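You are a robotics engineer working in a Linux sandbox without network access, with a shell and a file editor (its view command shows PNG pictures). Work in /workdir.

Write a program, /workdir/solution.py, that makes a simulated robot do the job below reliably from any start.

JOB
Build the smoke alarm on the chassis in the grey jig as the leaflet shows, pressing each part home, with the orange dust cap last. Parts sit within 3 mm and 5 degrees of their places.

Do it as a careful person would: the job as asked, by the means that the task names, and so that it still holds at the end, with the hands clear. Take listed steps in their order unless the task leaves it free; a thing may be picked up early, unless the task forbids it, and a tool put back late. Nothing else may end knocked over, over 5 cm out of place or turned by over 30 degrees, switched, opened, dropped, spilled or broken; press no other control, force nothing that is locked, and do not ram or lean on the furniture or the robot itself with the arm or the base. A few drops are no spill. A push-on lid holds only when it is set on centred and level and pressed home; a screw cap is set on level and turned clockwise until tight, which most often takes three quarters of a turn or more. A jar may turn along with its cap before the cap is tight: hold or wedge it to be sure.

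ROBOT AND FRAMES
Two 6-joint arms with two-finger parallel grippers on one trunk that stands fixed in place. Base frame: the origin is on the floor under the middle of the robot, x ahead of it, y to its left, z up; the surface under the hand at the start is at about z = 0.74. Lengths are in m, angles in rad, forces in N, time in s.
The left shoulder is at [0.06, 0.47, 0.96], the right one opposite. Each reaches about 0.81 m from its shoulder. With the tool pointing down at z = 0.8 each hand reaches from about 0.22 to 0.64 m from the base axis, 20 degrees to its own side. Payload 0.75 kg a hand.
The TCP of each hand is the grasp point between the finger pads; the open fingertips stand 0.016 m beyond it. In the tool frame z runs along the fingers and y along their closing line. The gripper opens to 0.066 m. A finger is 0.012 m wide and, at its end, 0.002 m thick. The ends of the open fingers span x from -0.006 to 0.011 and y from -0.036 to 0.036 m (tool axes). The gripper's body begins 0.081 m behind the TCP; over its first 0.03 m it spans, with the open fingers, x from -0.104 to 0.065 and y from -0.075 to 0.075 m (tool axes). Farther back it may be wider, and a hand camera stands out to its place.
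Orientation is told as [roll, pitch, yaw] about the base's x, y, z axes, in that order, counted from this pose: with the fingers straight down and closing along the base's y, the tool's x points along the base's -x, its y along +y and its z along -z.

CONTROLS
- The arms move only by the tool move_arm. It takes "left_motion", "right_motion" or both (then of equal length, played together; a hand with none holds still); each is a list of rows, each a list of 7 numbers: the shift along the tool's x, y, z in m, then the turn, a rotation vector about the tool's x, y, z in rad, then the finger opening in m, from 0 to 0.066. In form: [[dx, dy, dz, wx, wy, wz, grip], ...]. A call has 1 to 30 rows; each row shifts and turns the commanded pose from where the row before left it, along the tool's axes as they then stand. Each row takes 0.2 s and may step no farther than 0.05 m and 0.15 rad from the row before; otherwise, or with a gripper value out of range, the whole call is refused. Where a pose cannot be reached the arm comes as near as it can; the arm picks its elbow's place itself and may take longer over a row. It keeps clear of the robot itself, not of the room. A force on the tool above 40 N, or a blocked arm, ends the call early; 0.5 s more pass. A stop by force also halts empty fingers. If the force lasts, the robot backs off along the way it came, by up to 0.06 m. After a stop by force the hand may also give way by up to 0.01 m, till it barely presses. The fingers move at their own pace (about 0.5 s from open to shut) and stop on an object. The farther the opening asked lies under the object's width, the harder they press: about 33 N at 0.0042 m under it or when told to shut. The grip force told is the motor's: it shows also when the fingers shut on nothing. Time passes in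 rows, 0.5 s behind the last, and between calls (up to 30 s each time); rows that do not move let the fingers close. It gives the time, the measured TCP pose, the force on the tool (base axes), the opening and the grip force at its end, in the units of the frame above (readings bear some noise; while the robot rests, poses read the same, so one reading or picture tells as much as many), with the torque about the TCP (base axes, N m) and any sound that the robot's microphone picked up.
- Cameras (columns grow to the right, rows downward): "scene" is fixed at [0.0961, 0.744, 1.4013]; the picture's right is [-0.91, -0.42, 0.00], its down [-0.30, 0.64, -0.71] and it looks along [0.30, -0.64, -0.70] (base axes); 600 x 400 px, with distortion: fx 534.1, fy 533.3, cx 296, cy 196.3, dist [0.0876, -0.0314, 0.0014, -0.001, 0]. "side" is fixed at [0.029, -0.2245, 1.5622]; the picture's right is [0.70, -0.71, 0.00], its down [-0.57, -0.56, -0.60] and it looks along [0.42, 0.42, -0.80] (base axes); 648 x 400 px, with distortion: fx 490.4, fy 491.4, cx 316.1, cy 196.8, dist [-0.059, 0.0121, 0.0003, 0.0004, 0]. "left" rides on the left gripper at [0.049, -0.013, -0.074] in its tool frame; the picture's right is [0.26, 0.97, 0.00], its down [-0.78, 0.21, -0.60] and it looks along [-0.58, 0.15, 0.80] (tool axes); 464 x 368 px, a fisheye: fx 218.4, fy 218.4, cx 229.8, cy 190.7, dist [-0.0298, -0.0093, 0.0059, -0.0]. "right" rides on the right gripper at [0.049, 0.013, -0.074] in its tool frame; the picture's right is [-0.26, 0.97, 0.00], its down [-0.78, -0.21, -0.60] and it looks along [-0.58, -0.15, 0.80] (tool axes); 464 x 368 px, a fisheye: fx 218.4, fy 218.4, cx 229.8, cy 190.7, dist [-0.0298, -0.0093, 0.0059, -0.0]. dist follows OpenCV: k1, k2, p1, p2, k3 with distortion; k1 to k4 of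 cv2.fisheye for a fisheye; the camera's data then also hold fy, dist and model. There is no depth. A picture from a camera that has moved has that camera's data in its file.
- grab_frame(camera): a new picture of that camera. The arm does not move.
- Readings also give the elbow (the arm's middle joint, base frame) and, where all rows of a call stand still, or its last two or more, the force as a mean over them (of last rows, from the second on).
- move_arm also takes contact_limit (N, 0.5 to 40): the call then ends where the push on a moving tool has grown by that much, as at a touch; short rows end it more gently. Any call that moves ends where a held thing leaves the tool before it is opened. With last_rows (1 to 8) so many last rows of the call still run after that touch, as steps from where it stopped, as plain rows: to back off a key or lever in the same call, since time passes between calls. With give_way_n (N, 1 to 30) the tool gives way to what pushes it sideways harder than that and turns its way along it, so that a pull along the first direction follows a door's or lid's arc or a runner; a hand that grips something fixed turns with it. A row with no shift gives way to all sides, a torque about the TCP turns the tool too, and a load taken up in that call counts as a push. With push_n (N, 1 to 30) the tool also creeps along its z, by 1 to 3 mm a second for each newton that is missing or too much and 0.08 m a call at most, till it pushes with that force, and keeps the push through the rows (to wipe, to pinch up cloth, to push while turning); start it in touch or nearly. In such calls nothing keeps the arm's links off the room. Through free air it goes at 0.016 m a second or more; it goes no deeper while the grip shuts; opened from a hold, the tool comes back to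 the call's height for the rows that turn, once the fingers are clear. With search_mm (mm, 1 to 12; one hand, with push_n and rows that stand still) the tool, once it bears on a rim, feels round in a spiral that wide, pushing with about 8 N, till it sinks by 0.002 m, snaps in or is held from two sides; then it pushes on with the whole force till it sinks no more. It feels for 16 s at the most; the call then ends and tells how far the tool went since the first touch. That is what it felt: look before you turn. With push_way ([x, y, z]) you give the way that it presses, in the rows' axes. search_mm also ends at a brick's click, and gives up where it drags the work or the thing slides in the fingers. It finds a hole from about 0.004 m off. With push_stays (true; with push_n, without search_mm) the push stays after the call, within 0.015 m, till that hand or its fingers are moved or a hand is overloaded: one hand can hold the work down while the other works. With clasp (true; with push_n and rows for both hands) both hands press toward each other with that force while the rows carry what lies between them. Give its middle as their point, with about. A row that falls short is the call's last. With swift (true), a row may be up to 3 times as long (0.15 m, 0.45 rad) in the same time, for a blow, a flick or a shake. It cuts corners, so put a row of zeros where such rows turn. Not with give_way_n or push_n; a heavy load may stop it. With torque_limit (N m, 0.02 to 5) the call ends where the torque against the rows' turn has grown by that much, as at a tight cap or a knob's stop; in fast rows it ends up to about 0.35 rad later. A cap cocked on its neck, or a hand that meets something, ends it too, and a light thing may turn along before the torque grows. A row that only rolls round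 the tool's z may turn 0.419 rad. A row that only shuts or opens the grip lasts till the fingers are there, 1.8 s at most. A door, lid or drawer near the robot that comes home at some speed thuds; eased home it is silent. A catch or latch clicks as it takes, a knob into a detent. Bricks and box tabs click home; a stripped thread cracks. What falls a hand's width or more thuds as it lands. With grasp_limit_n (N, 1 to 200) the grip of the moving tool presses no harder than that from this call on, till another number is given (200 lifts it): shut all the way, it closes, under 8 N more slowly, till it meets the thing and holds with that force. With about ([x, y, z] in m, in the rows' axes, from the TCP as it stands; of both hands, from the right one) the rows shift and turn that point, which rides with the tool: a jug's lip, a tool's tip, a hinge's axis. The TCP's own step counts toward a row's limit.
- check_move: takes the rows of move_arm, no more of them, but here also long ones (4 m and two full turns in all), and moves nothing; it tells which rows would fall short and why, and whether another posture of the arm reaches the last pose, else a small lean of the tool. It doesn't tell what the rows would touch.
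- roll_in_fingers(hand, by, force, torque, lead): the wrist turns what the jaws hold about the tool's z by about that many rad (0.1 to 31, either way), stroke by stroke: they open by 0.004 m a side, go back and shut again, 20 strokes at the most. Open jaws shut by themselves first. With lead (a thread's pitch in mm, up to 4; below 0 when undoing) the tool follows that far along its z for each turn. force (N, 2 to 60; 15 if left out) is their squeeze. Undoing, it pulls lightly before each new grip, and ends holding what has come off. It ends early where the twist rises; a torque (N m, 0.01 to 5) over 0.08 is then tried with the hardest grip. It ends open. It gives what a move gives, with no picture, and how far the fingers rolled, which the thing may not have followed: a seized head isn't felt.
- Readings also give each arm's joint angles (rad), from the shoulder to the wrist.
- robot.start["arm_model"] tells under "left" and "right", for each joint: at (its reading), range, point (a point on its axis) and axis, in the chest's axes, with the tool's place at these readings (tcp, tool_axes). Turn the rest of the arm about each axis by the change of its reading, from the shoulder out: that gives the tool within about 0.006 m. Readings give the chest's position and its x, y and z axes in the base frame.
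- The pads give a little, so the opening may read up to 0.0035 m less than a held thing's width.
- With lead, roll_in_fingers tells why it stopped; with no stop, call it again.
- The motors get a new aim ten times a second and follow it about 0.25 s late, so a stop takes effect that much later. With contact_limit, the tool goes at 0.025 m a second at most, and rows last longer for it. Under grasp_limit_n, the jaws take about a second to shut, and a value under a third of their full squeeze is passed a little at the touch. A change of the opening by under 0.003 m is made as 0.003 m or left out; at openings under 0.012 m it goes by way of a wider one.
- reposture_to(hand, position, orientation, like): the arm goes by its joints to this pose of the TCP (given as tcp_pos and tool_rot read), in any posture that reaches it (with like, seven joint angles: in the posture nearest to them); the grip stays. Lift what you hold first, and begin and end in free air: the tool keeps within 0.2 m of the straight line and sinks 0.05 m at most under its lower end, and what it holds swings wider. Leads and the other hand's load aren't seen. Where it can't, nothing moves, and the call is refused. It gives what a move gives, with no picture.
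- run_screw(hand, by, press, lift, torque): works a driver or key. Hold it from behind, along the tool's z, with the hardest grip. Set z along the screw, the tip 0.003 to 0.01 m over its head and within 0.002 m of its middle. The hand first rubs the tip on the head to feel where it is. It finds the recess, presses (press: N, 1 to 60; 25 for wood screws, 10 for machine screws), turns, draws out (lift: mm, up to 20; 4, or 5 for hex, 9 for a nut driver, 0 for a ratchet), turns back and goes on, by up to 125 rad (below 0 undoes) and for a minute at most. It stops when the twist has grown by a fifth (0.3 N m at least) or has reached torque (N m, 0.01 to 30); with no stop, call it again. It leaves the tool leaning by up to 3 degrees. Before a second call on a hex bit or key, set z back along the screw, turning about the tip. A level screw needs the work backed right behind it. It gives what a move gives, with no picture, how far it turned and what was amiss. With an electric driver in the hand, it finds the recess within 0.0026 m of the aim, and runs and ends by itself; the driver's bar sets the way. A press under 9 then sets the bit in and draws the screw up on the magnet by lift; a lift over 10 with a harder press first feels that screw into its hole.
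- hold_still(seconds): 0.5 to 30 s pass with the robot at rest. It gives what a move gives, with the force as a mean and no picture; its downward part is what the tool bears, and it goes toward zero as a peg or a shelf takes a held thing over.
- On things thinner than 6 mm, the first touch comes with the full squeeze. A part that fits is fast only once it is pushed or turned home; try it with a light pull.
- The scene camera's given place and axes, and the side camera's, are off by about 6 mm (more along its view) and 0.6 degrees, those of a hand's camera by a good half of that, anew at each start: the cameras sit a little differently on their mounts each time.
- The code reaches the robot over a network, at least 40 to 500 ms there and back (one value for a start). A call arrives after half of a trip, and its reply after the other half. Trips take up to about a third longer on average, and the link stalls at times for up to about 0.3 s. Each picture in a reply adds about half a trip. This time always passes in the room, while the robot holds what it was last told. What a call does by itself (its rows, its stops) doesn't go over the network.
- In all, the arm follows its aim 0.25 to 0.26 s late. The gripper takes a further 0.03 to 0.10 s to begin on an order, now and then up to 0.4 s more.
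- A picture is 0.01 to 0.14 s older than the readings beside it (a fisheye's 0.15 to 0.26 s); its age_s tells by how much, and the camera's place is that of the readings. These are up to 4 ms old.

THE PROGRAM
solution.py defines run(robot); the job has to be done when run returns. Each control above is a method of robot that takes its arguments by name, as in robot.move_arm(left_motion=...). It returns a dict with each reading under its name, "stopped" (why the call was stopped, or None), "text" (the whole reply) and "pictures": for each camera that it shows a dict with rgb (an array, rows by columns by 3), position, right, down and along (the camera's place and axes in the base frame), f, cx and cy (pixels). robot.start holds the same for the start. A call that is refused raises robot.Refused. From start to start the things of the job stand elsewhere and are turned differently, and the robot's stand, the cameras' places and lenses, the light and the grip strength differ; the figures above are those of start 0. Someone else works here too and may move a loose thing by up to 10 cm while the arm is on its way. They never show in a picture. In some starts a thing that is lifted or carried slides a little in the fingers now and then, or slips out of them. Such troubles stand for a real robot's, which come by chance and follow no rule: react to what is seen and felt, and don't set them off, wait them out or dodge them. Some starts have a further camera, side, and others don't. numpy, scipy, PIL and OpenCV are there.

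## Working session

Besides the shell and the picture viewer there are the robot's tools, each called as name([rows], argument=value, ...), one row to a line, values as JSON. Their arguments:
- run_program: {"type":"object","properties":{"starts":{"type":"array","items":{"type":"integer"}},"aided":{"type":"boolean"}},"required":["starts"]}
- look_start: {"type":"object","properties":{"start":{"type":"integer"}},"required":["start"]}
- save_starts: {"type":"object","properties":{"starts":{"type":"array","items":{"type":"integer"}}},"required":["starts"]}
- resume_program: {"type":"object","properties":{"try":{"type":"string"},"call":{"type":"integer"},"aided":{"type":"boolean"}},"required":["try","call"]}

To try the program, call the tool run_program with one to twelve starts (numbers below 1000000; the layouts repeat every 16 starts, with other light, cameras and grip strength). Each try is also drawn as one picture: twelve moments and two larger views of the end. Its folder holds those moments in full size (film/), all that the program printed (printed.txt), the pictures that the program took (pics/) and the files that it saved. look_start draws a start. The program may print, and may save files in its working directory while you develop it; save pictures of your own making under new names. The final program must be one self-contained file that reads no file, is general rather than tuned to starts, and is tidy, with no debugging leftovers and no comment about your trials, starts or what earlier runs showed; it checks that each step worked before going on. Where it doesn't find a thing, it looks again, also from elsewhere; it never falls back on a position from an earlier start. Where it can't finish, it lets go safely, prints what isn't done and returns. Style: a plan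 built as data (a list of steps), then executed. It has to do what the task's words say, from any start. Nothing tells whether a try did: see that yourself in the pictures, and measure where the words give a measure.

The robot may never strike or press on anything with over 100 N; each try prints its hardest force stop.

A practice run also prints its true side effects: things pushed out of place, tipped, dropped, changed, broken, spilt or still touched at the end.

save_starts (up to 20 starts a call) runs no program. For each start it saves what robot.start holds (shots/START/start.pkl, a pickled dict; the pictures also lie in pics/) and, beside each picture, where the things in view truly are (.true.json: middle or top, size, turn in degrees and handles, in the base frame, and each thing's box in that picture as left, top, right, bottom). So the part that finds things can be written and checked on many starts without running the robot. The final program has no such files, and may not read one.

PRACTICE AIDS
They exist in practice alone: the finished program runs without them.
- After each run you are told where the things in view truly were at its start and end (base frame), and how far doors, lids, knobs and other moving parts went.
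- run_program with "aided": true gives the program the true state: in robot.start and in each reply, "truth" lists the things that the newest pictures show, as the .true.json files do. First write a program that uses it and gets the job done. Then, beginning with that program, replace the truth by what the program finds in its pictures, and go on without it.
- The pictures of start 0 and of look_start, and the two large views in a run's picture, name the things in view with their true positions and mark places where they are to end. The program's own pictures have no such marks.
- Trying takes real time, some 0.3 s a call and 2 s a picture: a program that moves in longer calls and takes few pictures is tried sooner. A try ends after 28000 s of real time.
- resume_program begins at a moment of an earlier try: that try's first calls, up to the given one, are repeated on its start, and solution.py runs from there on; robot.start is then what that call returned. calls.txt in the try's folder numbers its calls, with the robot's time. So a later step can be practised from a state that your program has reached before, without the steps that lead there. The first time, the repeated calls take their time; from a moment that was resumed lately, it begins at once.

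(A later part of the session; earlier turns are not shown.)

```bash
cd /workdir; cat src/i_scout.py src/d_world.py
```

```text
from h_bench import *  # dev

# ---------------------------------------------------------------- finding things

SWEEP = [(0.32, 0.36), (0.56, 0.36), (0.56, 0.12), (0.32, 0.12), (0.32, -0.34), (0.56, -0.34), (0.56, -0.11), (0.32, -0.11)]


class Scout(Bench):
    def sweep(self, points, distance):
        """Pictures from above the points, each taken by the hand of its side."""
        views = []
        for x, y in points:
            with contextlib.suppress(Setback):
                views.append(self.look_at(np.array([x, y, TABLE]), distance, [self.hands[int(y < 0)]]))
        if not views:
            raise Setback("the hands could not look about")
        return views

    def survey(self):
        """Measures the fingers and the arms' errors, and finds everything on the table."""
        for hand in self.hands:
            self.park(hand)
            hand.find_fingers(hand.look())
            for opening in (0.04, 0.02, OPEN):
                hand.set_grip(opening)
                hand.look().observe(hand.fingers, least=0.3)
        views = self.sweep(SWEEP, 0.2)
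        chart = Chart(views)
        self.ground = unknown_heights(chart.bare)
        self.explained = chart.bare
        if not any(self.find_chassis(place) for _, place in chart.candidates(CHASSIS, self.ground[::2, ::2] < TABLE + 0.1, 3)):
            raise Setback("the chassis was not found")
        for hand in sorted(self.hands, key=lambda hand: hand in self.parked):
            self.calibrate(hand)
        trace_survey(self, views)  # dev
        self.take_stock(Chart(views))

    def find_chassis(self, place):
        self.base.pose = None
        view = self.look_at(place, 0.16)
        fit = view.recognise(self.base, place, [], 0.05)
        if fit.score > 0.55:
            view.adopt(self.base, fit)
            self.base.rest_on([TABLE], np.inf)
            self.explain([self.base])
        return fit.score > 0.55

    def calibrate(self, hand):
        """Views of the chassis from several sides tell how far the arm is from its readings."""
        lines, good = [], 0
        for distance in (0.15, 0.11, 0.08, 0.11, 0.13, 0.09):
            view = self.look_at(self.base.middle, distance, [hand], lines)
            lines.append(view.sight(self.base.middle))
            good += view.observe(self.base, least=0.55)
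            if good == 4:
                return
        raise Setback(f"the {hand.side} hand's camera did not make out the chassis")

    def odds(self):
        """Where a part may lie: about the chassis, and not on what stands tall."""
        far = np.maximum(norm(GRID - self.base.middle) - 0.35, 0)
        return np.exp(-(far / 0.15) ** 2) * (self.ground[::2, ::2] < TABLE + 0.065) * (GRID[..., 0] > 0.19)

    def support(self, kind, place):
        """The height of what a part of that kind would lie on."""
        under = [thing for thing in self.standing() if thing.fitted or thing not in self.parts]
        offsets = np.random.default_rng(0).normal(0, 0.45 * kind.radius, (200, 2))
        return np.percentile(Relief(bare_table(), under).height(place[:2] + offsets, 0), 60)

    def take_stock(self, chart):
        """Gives each thing the place on the chart that fits it best, the large ones first."""
        self.open_table = self.explained = chart.bare
        self.explain([self.base])
        odds = self.odds()
        for fixture in self.fixtures:
            score, pose = chart.fixture(fixture.kind, odds * ~footprints(self.standing(), 0))
            trace("fixture", fixture.name, score, pose[:2, 3] / MM, np.arctan2(pose[1, 0], pose[0, 0]) / DEG)  # dev
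            if score > (0.35 if fixture.kind is HOLDER else 0.48):
                fixture.put(pose, spread(2 * MM, 1))
        for least in (0.3, 0.1):
            for part in sorted((part for part in self.parts if part.pose is None), key=lambda part: -part.kind.radius):
                taken = footprints([thing for thing in self.standing() if thing not in self.fixtures], 0.004)
                found = [(score * fit.score, view, fit)
                         for score, place in chart.candidates(part.kind, odds * ~taken, 3)
                         for view in chart.views_of(place)[:2]
                         for fit in [view.recognise(part, place, self.near(place), 0.012, self.support(part.kind, place))]]
                score, view, fit = max(found, key=lambda option: option[0], default=(0, None, None))
                if score > least:
                    view.adopt(part, fit)
                    part.rest_on([self.support(part.kind, part.middle)], np.inf)
                    trace("stock", part.name, score, part.middle / MM)  # dev
        self.explain(self.standing())

    def examine(self, part, place):
        """Takes the part's pose about a place, from two sides; tells whether it is there."""
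        kind, distance = part.kind, 0.035 + 0.8 * part.kind.radius
        view = self.look_at(place, distance + 0.015)
        others = [thing for thing in self.near(place) if thing.identified or thing not in self.parts
                  or norm(thing.middle - place) > 0.012]
        self.observe_alarm(view, place)
        support = self.support(kind, place)
        fit = view.recognise(part, place, others, 0.025, support)
        if part.identified and part.pose is not None:
            followed = view.match(part, others)
            fit = followed if followed.score > fit.score - 0.05 else fit
        if fit.score < 0.45:
            return False
        place = apply(view.camera @ fit.pose, kind.middle)
        for rival in self.parts:
            if not (part.identified or rival.identified or rival is part) and abs(np.log(rival.kind.radius / kind.radius)) < 0.16:
                rival_fit = view.recognise(rival, place, others, 0.003, support)
                if rival_fit.score > fit.score + 0.02:
                    if rival_fit.score > 0.58:
                        part.pose = None if rival.pose is None else kind.resting(kind.rests[0], 0, rival.middle)
                        view.adopt(rival, rival_fit)
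                    trace("RIVAL", part.name, fit.score, rival.name, rival_fit.score)  # dev
                    return False
        view.adopt(part, fit)
        view = self.look_at(part.middle, distance, [view.hand], [view.sight(part.middle)])
        self.observe_alarm(view, part.middle)
        if not view.observe(part, others):
            return False
        holder = self.things[HOLDER]
        beside = holder.pose is None or Relief(bare_table(), [holder]).height(part.middle, 12) > TABLE
        if support < TABLE + 0.016:
            part.rest_on([TABLE, TABLE + 6 * MM][:1 + beside])
        part.identified = True
        self.explain([part])
        trace_truth(self, part)  # dev
        return True

    def observe_alarm(self, view, place):
        """Refines the poses of the chassis and of the large parts on it, if the picture is of that place."""
        if norm(place - self.base.middle) < 0.07:
            covered = self.things[COVER].fitted
            for thing in (self.base, self.things[COVER if covered else BOARD]):
                if thing is self.base or thing.fitted:
                    view.observe(thing, self.near(self.base.middle, 0.03), least=0.4)

    def find(self, part):
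        """Looks for the part where it was, then round that place, then all over the table."""
        last = self.base.middle if part.pose is None else part.middle
        if any(part.pose is not None and self.examine(part, part.middle) for _ in range(2)):
            return
        part.pose = None
        around = last[:2] + 0.06 * np.array([(-1, 0), (0.5, 0.87), (0.5, -0.87)])
        for points, distance in ((around, 0.16), (SWEEP, 0.2), (np.add(SWEEP, (0.04, -0.06)), 0.15)):
            chart = Chart(self.sweep(points, distance))
            others = [thing for thing in self.standing() if thing not in self.fixtures]
            odds = self.odds() * (1 - 0.4 * footprints(others, 0.004))
            for score, place in chart.candidates(part.kind, odds, 3):
                trace("search", part.name, score, place / MM)  # dev
                if score > 0.3 and self.examine(part, place):
                    return
                part.pose = None
        raise Setback(f"the {part.name} was not found")
from c_models import *  # dev

# ---------------------------------------------------------------- what is known, and how well


class Belief:
    """One Kalman filter over the errors of the arms and the poses of the things."""

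    def __init__(self):
        self.covariance = np.zeros((0, 0))
        self.members = []

    def join(self, member, covariance):
        n, m = len(self.covariance), len(covariance)
        self.covariance = np.pad(self.covariance, (0, m))
        member.slot = slice(n, n + m)
        self.members.append(member)
        self.reset(member, covariance)

    def reset(self, member, covariance):
        self.covariance[member.slot], self.covariance[:, member.slot] = 0, 0
        self.covariance[member.slot, member.slot] = covariance

    def widen(self, member, covariance):
        self.covariance[member.slot, member.slot] += covariance

    def rows(self, *blocks):
        """A measurement's Jacobian from pairs of a member and its block."""
        J = np.zeros((6, len(self.covariance)))
        for member, part in blocks:
            J[:, member.slot] += part
        return J

    def doubt(self, J):
        return J @ self.covariance @ J.T

    def surprise(self, J, information, pull):
        """The squared distance, in deviations, of a measurement from what was expected."""
        residual = np.linalg.lstsq(information, pull, rcond=1e-9)[0]
        return residual @ np.linalg.solve(np.eye(6) + information @ self.doubt(J), pull)

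    def update(self, J, information, pull):
        """Takes in a measurement given as its information and that times its residual."""
        gain = self.covariance @ J.T @ np.linalg.inv(np.eye(6) + information @ self.doubt(J))
        change = gain @ pull
        self.covariance = self.covariance - gain @ information @ J @ self.covariance
        self.covariance = (self.covariance + self.covariance.T) / 2
        for member in self.members:
            member.correct(change[member.slot])


class Thing:
    """A rigid thing. Its pose is in the base frame, or in the camera's frame of the hand that holds it."""

    def __init__(self, belief, kind):
        self.belief, self.kind, self.name = belief, kind, kind.name
        self.solids = kind.solids
        self.pose = self.holder = None
        self.fitted = self.identified = False
        belief.join(self, spread(0.1, 30))

    @property
    def middle(self):
        return apply(self.pose, self.kind.middle)

    def put(self, pose, covariance, holder=None):
        if self.kind.symmetry == 2 and not holder:
            pose = min(self.kind.alike(pose), key=lambda twin: twin[2, 0] + twin[2, 1])
        self.pose, self.holder = pose, holder
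        self.belief.reset(self, covariance)

    def correct(self, change):
        if self.pose is not None:
            self.pose = moved(self.pose, change, self.middle)

    def tie(self, carrier, pose, covariance):
        """Takes the thing as fixed to its carrier, at about that pose."""
        self.put(pose, spread(0.1, 30))
        lever = jacobian(lambda step: moved(carrier.pose, step, carrier.middle), np.zeros(6), self.middle)
        self.belief.update(self.belief.rows((self, np.eye(6)), (carrier, -lever)), np.linalg.inv(covariance), np.zeros(6))

    def world_pose(self):
        return self.holder.camera() @ self.pose if self.holder else self.pose

    def nearest_rest(self):
        """The nearest way of resting: the side that is down, and the rotation that lays it level."""
        R = self.pose[:3, :3]
        if self.kind.round:
            below = R.T @ -UP
            R = R @ rz(np.arctan2(-below[0], below[1]))
        down = min(self.kind.rests, key=lambda side: (R @ side)[2])
        return down, swing(R @ down, -UP)

    def rest_on(self, supports, limit=14):
        """Takes the thing as lying level on one of the supports, if what was seen allows it."""
        down, level = self.nearest_rest()
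        height = ((self.kind.points - self.kind.middle) @ down).max()
        J, information = self.belief.rows((self, np.eye(6))), np.diag([0, 0, 0.3 * MM, 0.4 * DEG, 0.4 * DEG, 0])
        information[information > 0] **= -2
        pulls = [information @ np.r_[0, 0, z + height - self.middle[2], logm(level)] for z in supports]
        pull = min(pulls, key=lambda pull: self.belief.surprise(J, information, pull))
        trace("rest", self.name, [self.belief.surprise(J, information, p) for p in pulls], (self.middle[2] - height - TABLE) / MM, logm(level) / DEG)  # dev
        if self.belief.surprise(J, information, pull) > limit:
            return False
        self.belief.update(J, information, pull)
        return True


class View:
    """A picture with its lens and, from a hand's camera, that hand."""
    lenses = {}

    def __init__(self, picture, hand=None):
        key = picture["f"], picture["cx"], picture["cy"], picture["rgb"].shape
        if key not in View.lenses:
            View.lenses[key] = Lens(picture)
        self.lens, self.rgb, self.hand = View.lenses[key], picture["rgb"], hand
        axes = np.array([picture["right"], picture["down"], picture["along"]]).T
        self.stated = frame(Rotation.from_matrix(axes).as_matrix(), picture["position"])
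        if hand:
            self.joints = inverse(hand.side, self.stated @ inv(hand.mount))[0]
            self.fingers = finger_solids(hand.gap)

    @property
    def camera(self):
        return self.hand.camera(self.joints) if self.hand else self.stated

    @property
    def up(self):
        return self.camera[2, :3]

    def sight(self, point):
        return (point - self.camera[:3, 3]) / norm(point - self.camera[:3, 3])

    def sees(self, thing):
        return thing.pose is not None and thing.holder in (None, self.hand)

    def pose_of(self, thing):
        return thing.pose if thing.holder else inv(self.camera) @ thing.pose

    def rows(self, thing):
        """How the thing's pose in this picture depends on what is not known exactly."""
        if thing.holder:
            return thing.belief.rows((thing, np.eye(6)))
        into_camera = np.kron(np.eye(2), self.camera[:3, :3].T)
        arm = jacobian(lambda errors: self.hand.camera(self.joints, errors), self.hand.errors, thing.middle)
        return thing.belief.rows((thing, into_camera), (self.hand, -into_camera @ arm))

    def matcher(self, thing, pose, others, margin):
        bodies = [(other.solids, self.pose_of(other)) for other in others if other is not thing and self.sees(other)]
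        if thing is not self.hand.fingers:
            bodies.append((self.fingers, self.hand.fingers.pose))
        return Matcher(self, thing.solids, thing.kind.middle, pose, bodies, margin, UP if thing.kind.round else None)

    def match(self, thing, others=(), leeway=0):
        """Fits the thing near where it is expected."""
        expected = self.pose_of(thing)
        doubt = thing.belief.doubt(self.rows(thing)) + leeway
        pixels = self.lens.focal[0] / norm(apply(expected, thing.kind.middle)) * np.sqrt(
            np.trace(doubt[:3, :3]) / 2 + np.trace(doubt[3:, 3:]) * thing.kind.radius ** 2 / 4)
        reach = int(min(3 * pixels + 2, 70))
        matcher = self.matcher(thing, expected, others, 12 + reach)
        if not matcher.visible:
            return Fit(expected)
        start = matcher.slide(expected, reach)[0] if pixels > 5 and not thing.holder else expected
        levels = [COARSE] * int(pixels > 3) + [MEDIUM, FINE]
        covariance = 4 * doubt + spread(0.5 * MM, 0.5)
        fit = matcher.align(start, expected, covariance, levels)
        fit.pull = (fit.information + np.linalg.inv(covariance)) @ step_to(
            fit.pose, expected, apply(expected, thing.kind.middle))
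        trace_fit(self, thing, matcher, fit, expected, pixels, others, doubt)  # dev
        return fit

    def evidence(self, thing, fit):
        """A fit as a measurement, trusted no more than the thing's size in the picture warrants."""
        sight = apply(fit.pose, thing.kind.middle)
        distance = norm(sight)
        size = self.lens.focal[0] * thing.kind.radius / distance
        floor = spread(0.0012 * distance, (0.45 / size + 0.002) / DEG)
        floor[:3, :3] += np.outer(sight, sight) * (0.25 / size + 0.003) ** 2
        floor[3:, 3:] += (np.eye(3) - np.outer(sight, sight) / distance ** 2) * (35 / size ** 2) ** 2
        soften = np.linalg.inv(np.eye(6) + fit.information @ floor * (4 if thing is self.hand.held else 1))
        return self.rows(thing), soften @ fit.information, soften @ fit.pull

    def surprise(self, thing, fit):
        return thing.belief.surprise(*self.evidence(thing, fit))

    def accept(self, thing, fit):
        thing.belief.update(*self.evidence(thing, fit))

    def observe(self, thing, others=(), least=0.45):
        """Refines the thing's pose from this picture; tells whether it was there."""
        fit = self.match(thing, others)
        if fit.score >= least:
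            self.accept(thing, fit)
        return fit.score >= least

    def recognise(self, thing, place, others, reach, support=TABLE):
        """The best fit of the thing about a place, in any way that it can rest."""
        poses = [inv(self.camera) @ pose for pose in thing.kind.ways_to_rest(place, support)]
        pixels = int(min(reach * self.lens.focal[0] / norm(apply(poses[0], thing.kind.middle)), 90))
        matcher = self.matcher(thing, poses[0], others, 25 + pixels)
        tries = [matcher.slide(pose, pixels) for pose in poses] if matcher.visible else []
        fits = [Fit(poses[0])]
        for pose, _ in sorted(tries, key=lambda found: -found[1])[:4]:
            matcher = self.matcher(thing, pose, others, 16)
            if matcher.visible:
                fits.append(matcher.align(pose, pose, spread(6 * MM, 15), [COARSE, MEDIUM, FINE]))
        trace("  recognise", thing.name, [(f.edges, f.colour) for f in fits[1:]])  # dev
        return max(fits, key=lambda fit: fit.score)

    def adopt(self, thing, fit):
        """Takes a fit as all that is known of the thing."""
        thing.put(self.camera @ fit.pose, spread(40 * MM, 12))
        fit.pull = np.zeros(6)
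        self.accept(thing, fit)
```

```bash
cd /workdir; cat src/c_models.py dev.py x0.py x5.py lay.py
```

```text
from b_vision import *  # dev

# ---------------------------------------------------------------- the things of the job, in mm

WHITE, GREY, DARK, BLACK = (175, 172, 182), (66, 68, 72), (48, 50, 54), (30, 31, 35)
RED, ORANGE, YELLOW, BRASS = (145, 28, 28), (200, 85, 25), (175, 140, 30), (165, 125, 30)
GREEN, BLUE, STEEL = (32, 82, 52), (35, 70, 155), (170, 170, 170)
WOOD, PINK = (165, 148, 108), (170, 122, 140)


def prism(outline, z0, z1, colour):
    return Convex([(x, y, z) for x, y in outline for z in (z0, z1)], colour)


def block(x, y, width, depth, z0, z1, colour):
    return prism([(x + i * width / 2, y + j * depth / 2) for i in (-1, 1) for j in (-1, 1)], z0, z1, colour)


def rod(x, y, radius, z0, z1, colour):
    return Lathe([(0, z0), (radius, z0), (radius, z1), (0, z1)], colour, (x, y, 0))


def tube(x, y, inner, outer, z0, z1, colour):
    return Lathe([(inner, z0), (outer, z0), (outer, z1), (inner, z1), (inner, z0)], colour, (x, y, 0))


def chassis_solids():
    return [
        block(0, 0, 124.9, 114.9, 0, 7.8, GREY), block(0, 0, 164, 24.3, 0, 4, GREY),
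        rod(-72.2, 0, 4.3, 4, 6.5, STEEL), rod(72.2, 0, 4.3, 4, 6.5, STEEL),
        Lathe([(50.5, 14.3), (50.5, 17.4), (47, 17.4), (47, 23.8), (44.1, 23.8), (44.1, 17.9), (0, 17.9)], WHITE),
        *[block(x, 0, 4.1, 40, 17, 20.6, WHITE) for x in (-32, 0, 28)],
        *[block(x, 29.75, 5.4, 2.7, 17, 23.7, WHITE) for x in (-21, 15)],
        Lathe([(3.1, 17), (3.1, 24.2), (0.8, 26.9), (0, 26.9)], WHITE, (34.5, 22.4, 0)),
        tube(-19.55, -33.85, 3.4, 5, 17, 29.2, [DARK, DARK, GREY, (22, 22, 24)]),
        tube(19.55, -33.85, 3.4, 5, 17, 29.2, [RED, RED, (165, 40, 38), (65, 10, 10)]),
        *[rod(x, -33.85, 3.4, 17.9, 18.4, BLACK) for x in (-19.55, 19.55)],
        block(0, -48.85, 3.7, 3.7, 14.3, 17.6, RED)]


def board_solids():
    outline = [(-39.9, -17.4), (-39.9, 17.2), (-31.7, 27.6), (22.3, 27.6), (40.2, 10.2), (40.2, -17.4),
               (32.1, -27.6), (-31.8, -27.6)]
    chips = [(-13.8, 23.5, 5.7, 2.7), (8.2, 24, 7.8, 2.5), (-11.8, -23.7, 8.5, 4), (4.1, -24.1, 3.5, 2.8),
             (14.1, -23.1, 4.6, 4.8)]
    solids = [prism(outline, 0, 1.6, GREEN), tube(0, 0, 17.7, 19.5, 1, 3.4, BLACK),
              tube(30.6, 0, 8.5, 9.6, 1, 5.4, BLACK), block(-30.5, 0, 12.1, 36.8, 1, 2.7, DARK),
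              block(-30.5, 19.1, 10.5, 0.9, 1, 14.7, RED), block(-30.5, -19.1, 10.5, 0.9, 1, 14.7, STEEL)]
    solids += [block(-30.5 + x, y, 2.2, 3.5, 1, 7.9, BLACK) for x in (-9.9, 9.9) for y in (-11, 11)]
    solids += [block(*chip, 1, 3.8, DARK) for chip in chips]
    for y, colour in ((-6.8, YELLOW), (6.8, BLUE)):
        for side in (-1, 1):
            solids += [block(side * 7, y, 1.6, 11.6, 1, 5.5, colour), block(0, y + side * 5, 12.4, 1.6, 1, 5.5, colour)]
    return solids


def optic_solids(colour):
    return [block(0, 0, 12, 8, 0, 16, colour),
            Lathe([(0, -4.1), (2.1, -4.1), (2.1, 4.1), (0, 4.1)], (18, 18, 20), (0, 0, 11), rx(np.pi / 2))]


def cover_solids():
    holes = [(-19.7, -33.8, 5.4), (19.5, -33.8, 4)]
    return [
        Lathe([(50.5, 0), (50.5, 24.6), (48.7, 27.7), (23.8, 29.7)], WHITE, holes=holes),
        Lathe([(23.8, 29.7), (23.8, 47.4), (21.7, 49), (0, 49)], WHITE),
        block(0, 0, 33.9, 18.8, 48, 49.1, (130, 45, 48)), block(0, -50.1, 3.8, 1.2, 0.7, 19.8, RED),
        *[block(0, y, 22.8, 4.5, 48, 49.15, (165, 100, 105)) for y in (-3.4, 3.4)],
        *[Lathe([(r, 28), (r, 26.5), (r, 15), (0, 15)], [WHITE, BLACK, BLACK], (x, y, 0)) for x, y, r in holes],
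        *[Lathe([(r + 0.6, 29.8), (r - 0.6, 29.8)], BLACK, arc=14 * DEG) for r in (32.9, 36.3, 39.8)]]


def holder_solids():
    shaded = (120, 80, 92)
    solids = [block(0, 0, 124, 236, 0, 6, PINK)]
    solids += [block(x, y, 2.5, 3.5, 6, 15, shaded) for x in (21, 41) for y in (18, 39)]
    for x in (-31, 31):
        solids += [tube(x, -30.5, 3.5, 5.7, 6, 13.8, [shaded, shaded, PINK, DARK]), rod(x, -30.5, 3.5, 6, 6.2, DARK)]
        solids += [block(x + i * 7.7, -87, 2, 13.4, 6, 11, shaded) for i in (-1, 1)]
        solids += [block(x, -87 + i * 5.7, 17.4, 2, 6, 11, shaded) for i in (-1, 1)]
    return solids


def cup_solids(radius, inner, height, colours):
    """A round part that is open at the bottom."""
    return [Lathe([(0, height - 2), (inner, height - 2), (inner, 0), (radius, 0), (radius, height), (0, height)],
                  colours)]


def finger_solids(gap):
    """Both fingers in the hand's frame, whose origin lies between the very tips."""
    pieces = [[(-5, 0, 2), (5, 0, 2), (16.4, -54.1, 18.8), (7.2, -59.4, 20.4), (0, -14.9, 6.6)],
              [(-5, 0, 2), (0, 0, 2), (0.5, -14.9, 6.6), (-24.7, -72.9, 24.7), (-29.7, -70.8, 24)],
              [(16.4, -54.1, 18.8), (24.4, -63.7, 19.8), (24.7, -71, 18.5), (19.9, -76.5, 18.5), (18, -67, 18.5),
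               (7.2, -59.4, 18.8)],
              [(-23.7, -72.9, 18.5), (16.8, -72.9, 18.5), (-23.7, -96, 18.5), (16.8, -96, 18.5)]]
    inner = gap / MM / 2 + 0.2
    return [Convex([(x, side * (inner - 0.096 * z + out), z) for x, z, thick in piece for out in (0, thick)],
                   (30, 29, 29)) for piece in pieces for side in (-1, 1)]


ON_SIDE, ON_BACK, ON_HEAD = np.eye(3)
STANDING = -ON_HEAD
ROUND_RESTS = STANDING, ON_BACK, ON_HEAD
BOX_RESTS = ON_BACK, STANDING, ON_SIDE, ON_HEAD
ROUND = 48


@dataclass
class Pinch:
    """A way to close on a part: along which of its axes, on what width and about which point."""
    axis: int
    width: float
    point: tuple
    thin_walled: bool = False

    def __post_init__(self):
        self.width, self.point = self.width * MM, np.array(self.point) * MM
        self.opening = min(self.width + 16 * MM, OPEN)
        self.squeeze, self.give = (14, 9 * MM) if self.thin_walled else (200, 4.5 * MM)


@dataclass(eq=False)
class Kind:
    """A sort of part: how it looks and rests, and where the fingers take it."""
    name: str
    solids: list
    rests: tuple = (STANDING,)
    pinches: tuple = ()
    symmetry: int = 1

    def __post_init__(self):
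        self.round = self.symmetry == ROUND
        self.points = points_of(self.solids)
        self.middle = (self.points.min(0) + self.points.max(0)) / 2
        self.radius = norm(self.points - self.middle).max()
        self.slender = np.ptp(self.points[:, 2]) > 3 * np.ptp(self.points[:, 0])

    def resting(self, down, yaw, place=(0, 0), support=TABLE):
        """The pose with that side down on a level support."""
        R = rz(yaw) @ swing(down, -UP)
        height = ((self.points - self.middle) @ down).max()
        return frame(R, np.r_[place[:2], support + height] - R @ self.middle)

    def alike(self, pose):
        """The poses that are all one to the part."""
        return pose @ frame(rz(np.arange(0, 360, 360 / self.symmetry) * DEG))

    def ways_to_rest(self, place=(0, 0), support=TABLE, step=30):
        yaws = np.arange(0, 360, 15 if self.radius > 0.04 else step) * DEG
        return [self.resting(down, yaw, place, support) for down in self.rests
                for yaw in (yaws[:1] if self.round and down[2] else yaws)]


OPTIC_PINCHES = Pinch(0, 12, (0, -0.8, 10)), Pinch(1, 8, (0, 0, 10.5)), Pinch(2, 16, (0, -0.8, 8))
CHASSIS = Kind("chassis", chassis_solids())
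HOLDER = Kind("parts holder", holder_solids())
REST = Kind("board rest", [block(0, 0, 100, 40, 0, 4, PINK)] + [block(x, 0, 8, 40, 4, 14, PINK) for x in (-26, 26)])
BOARD = Kind("circuit board", board_solids(), pinches=(Pinch(1, 39.1, (-30.5, 0, 8)),))
SENSOR = Kind("yellow sensor", optic_solids(YELLOW), BOX_RESTS, OPTIC_PINCHES, 2)
EMITTER = Kind("blue emitter", optic_solids(BLUE), BOX_RESTS, OPTIC_PINCHES, 2)
CELL = Kind("cell", [Lathe([(0, -16.6), (8, -16.6), (8, 8.3), (8, 15.9), (2.3, 15.9), (2.3, 17), (0, 17)],
                           [(190, 190, 192)] * 2 + [RED] * 2 + [STEEL] * 2)],
            (ON_BACK, STANDING), (Pinch(1, 16, (0, 0, 0)), Pinch(2, 33.6, (0, 0, 0.2))), ROUND)
HORN = Kind("horn", [Lathe([(0, 0), (8, 0), (8, 14), (2, 14), (0, 14)], [BRASS] * 3 + [BLACK])],
            ROUND_RESTS, (Pinch(1, 16, (0, 0, 8.5)), Pinch(2, 14, (0, 0, 7))), ROUND)
CHAMBER = Kind("smoke chamber", cup_solids(17, 15.5, 25.7, [(15, 15, 16)] * 2 + [BLACK, (20, 20, 22), (40, 41, 46)]),
               ROUND_RESTS, (Pinch(1, 34, (0, 0, 16)),), ROUND)
SCREEN = Kind("insect screen", [tube(0, 0, 17.5, 19, 0, 19, [(135,) * 3, 0.95, (135,) * 3, 0.8])],
              (STANDING, ON_BACK), (Pinch(1, 38, (0, 0, 13)),), ROUND)
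PIPE = Kind("light pipe", [rod(0, 0, 2.9, 0, 31, (165, 30, 28))],
            (STANDING, ON_BACK), (Pinch(1, 5.8, (0, 0, 21)),), ROUND)
PLUNGER = Kind("test plunger", [Lathe([(0, 0), (3, 0), (3, 12.4), (4.5, 12.4), (4.5, 32), (0, 32)], GREY)],
               ROUND_RESTS, (Pinch(1, 9, (0, 0, 22)),), ROUND)
COVER = Kind("cover", cover_solids(), pinches=(Pinch(1, 47.6, (0, 0, 39), True),))
CAP = Kind("dust cap", cup_solids(27, 24.5, 20.8, ORANGE), ROUND_RESTS, (Pinch(1, 54, (0, 0, 11), True),), ROUND)
import pickle, time, os
class _T:
    f=None; n=0; t=0; views=[]; moves=[]; shots=[]; c0=time.process_time(); save=True
def _fmt(a):
    if isinstance(a,(float,np.floating)): return ('%.2f'%a).rstrip('0').rstrip('.')
    if isinstance(a,np.ndarray) and a.ndim==0: return _fmt(float(a))
    if isinstance(a,(list,tuple,np.ndarray)): return '['+' '.join(_fmt(x) for x in a)+']'
    return str(a)
def trace(*a):
    if _T.f is None: _T.f=open('trace.txt','w')
    print('%d|%.0f|%.0f'%(_T.n,_T.t,time.process_time()-_T.c0),*map(_fmt,a),file=_T.f,flush=True)
def trace_view(view):
    _T.n+=1; view.n=_T.n
def trace_fit(view,thing,matcher,fit,expected,pixels,others=(),doubt=None):
    _T.shots.append(dict(n=view.n,name=thing.name,held=bool(thing.holder),expected=expected,doubt=doubt,pose=fit.pose,camera=view.camera,gap=view.hand.gap,side=view.hand.side,fingers=view.hand.fingers.pose,edges=fit.edges,colour=fit.colour,others=[(o.name,view.pose_of(o)) for o in others if o is not thing and view.sees(o)]))
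    d=step_to(fit.pose,expected,apply(expected,thing.kind.middle)); R=view.camera[:3,:3]
    trace('  fit',view.n,thing.name,'held' if thing.holder else '','px',pixels,'e',fit.edges,'c',fit.colour,'d',(R@d[:3]/MM).round(1),(R@d[3:]/DEG).round(1))
    if _T.save and hasattr(matcher,'adapted'):
        P=100*matcher.paint(matcher.drawn(fit.pose),2,0.2)**(1/GAMMA)
        os.makedirs('fits',exist_ok=True)
        cv2.imwrite('fits/%03d_%s.jpg'%(view.n,thing.name.split()[-1]),np.clip(np.hstack([matcher.real,P])[:,:,::-1]*1.25,0,255).astype(np.uint8),[1,92])
def trace_move(hand,before,path,command,heading,stopped,free):
    d=step_to(hand.pose(),hand.pose(path[-1]),hand.pose()[:3,3])
    _T.moves.append(dict(side=hand.side,before=before,goal=path[-1],c0=command[0],c1=command[-1],heading=heading,after=hand.joints,n=len(path),stopped=stopped,free=free,force=hand.force,held=hand.held and hand.held.name))
    trace('    mv',hand.side[0],len(path),((hand.pose()[:3,3]-TABLE*UP)/MM).round(1),'err',(d[:3]/MM).round(1),(d[3:]/DEG).round(1),'F',hand.force)
def trace_reply(reply):
    _T.t=reply['time_s']; e=extra(reply)
    if e: trace('REPLY',e[:300])
def extra(reply):
    return ' / '.join(l for l in reply['text'].split('\n') if l and not l.startswith(('time_s','left_','right_','chest','left joints','right joints','truth','stops so far')))
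def trace_end():
    pickle.dump(_T.moves,open('moves.pkl','wb')); pickle.dump(_T.shots,open('fits.pkl','wb'))
NAMES={BOARD:'small circuit board',SENSOR:'yellow light sensor',EMITTER:'blue light emitter',CELL:'lithium cell',HORN:'brass horn',CHAMBER:'smoke chamber',SCREEN:'insect screen',PIPE:'red light pipe',PLUNGER:'test plunger',COVER:'alarm cover',CAP:'orange dust cap',CHASSIS:'alarm chassis'}
class Spy:
    "keeps the truth that comes with replies"
    def __init__(s,robot): s.r=robot; s.start=robot.start; s.truth={}; s.note(robot.start); s.Refused=robot.Refused
    def note(s,r):
        for t in r.get('truth') or []: s.truth[t['name']]=t
        return r
    def __getattr__(s,k): return lambda **kw: s.note(getattr(s.r,k)(**kw))
NAMES[HOLDER]='pink parts holder'; NAMES[REST]='pink board rest'
def trace_truth(job,part):
    T=job.hands[0].robot.truth; t=T.get(NAMES[part.kind]); c=T.get('alarm chassis'); P=part.world_pose(); mid=apply(P,part.kind.middle)
    if not(t and c): return trace('est',part.name,(mid-TABLE*UP)/MM,P[:3,2])
    off=job.base.pose[:3,3]-c['centre']; off[2]=0
    trace('  truth' if part.holder else 'TRUTH',part.name,(np.array(t['centre'])-TABLE*UP)/MM,t['yaw'],t['tilt'],'est-truth',((mid-off-t['centre'])/MM).round(1),'z axis',P[:3,2])
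def trace_survey(job,views):
    pack=lambda v:dict(side=v.hand.side,rgb=v.rgb,joints=v.joints,gap=OPEN,stated=v.stated); R=job.hands[0].robot
    pickle.dump(dict(start={k:v for k,v in R.start.items() if k!='truth'},views=[pack(v) for v in views],extra=[],hands={h.side:(h.errors,h.mount,h.fingers.pose) for h in job.hands},cov=job.belief.covariance,base=job.base.pose,truth=R.truth),open('survey.pkl','wb'))
COVERS=[(0.559, 0.332), (0.501, 0.235), (0.454, 0.165), (0.464, 0.299), (0.505, 0.164), (0.475, 0.271), (0.423, 0.304), (0.52, 0.26), (0.577, 0.119), (0.522, 0.134), (0.59, 0.214), (0.547, 0.242), (0.544, 0.36), (0.528, 0.314), (0.563, 0.219), (0.503, 0.245)]
SUB={}
def dev_plan(job,plan):
    t=job.hands[0].robot.truth.get('alarm cover')
    if not t: return plan
    lay=int(norm(np.array(COVERS)-t['centre'][:2]).argmin())
    return [plan[i] for i in SUB.get(lay,range(len(plan)))]
def dev_fit(job):
    fit=job.fit
    def f(step):
        try: fit(step)
        except Setback as e:
            if not SUB: raise
            print('FAILED',step.kind.name,e); job.withdraw()
        trace_end()
    return f
SUB.update({1:[0,3,4,5,6],3:[0,4,5,6,3],4:[7,8,9,10],13:[9,10],11:[0,2,1],15:[8,7,9,10]})
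from tr import *
N=['alarm chassis','small circuit board','yellow light sensor','blue light emitter','lithium cell','brass horn','smoke chamber','insect screen','red light pipe','test plunger','alarm cover','orange dust cap','pink parts holder','pink board rest']
if __name__=='__main__':
  print('  ',' | '.join(n.split()[-1][:7] for n in N))
  for i in range(16):
    T=things(i); o=[]
    for n in N:
        t=T.get(n)
        o.append('?' if t is None else '%d,%d,%d'%(round(t['centre'][0]*1000),round(t['centre'][1]*1000),round(t['centre'][2]*1000-740))+(' y%d'%t['yaw'] if n in N[1:5]+N[10:11]+N[12:] else '')+(' t%d'%t['tilt'] if t['tilt'] else ''))
    print(i,'|'.join(o))
```

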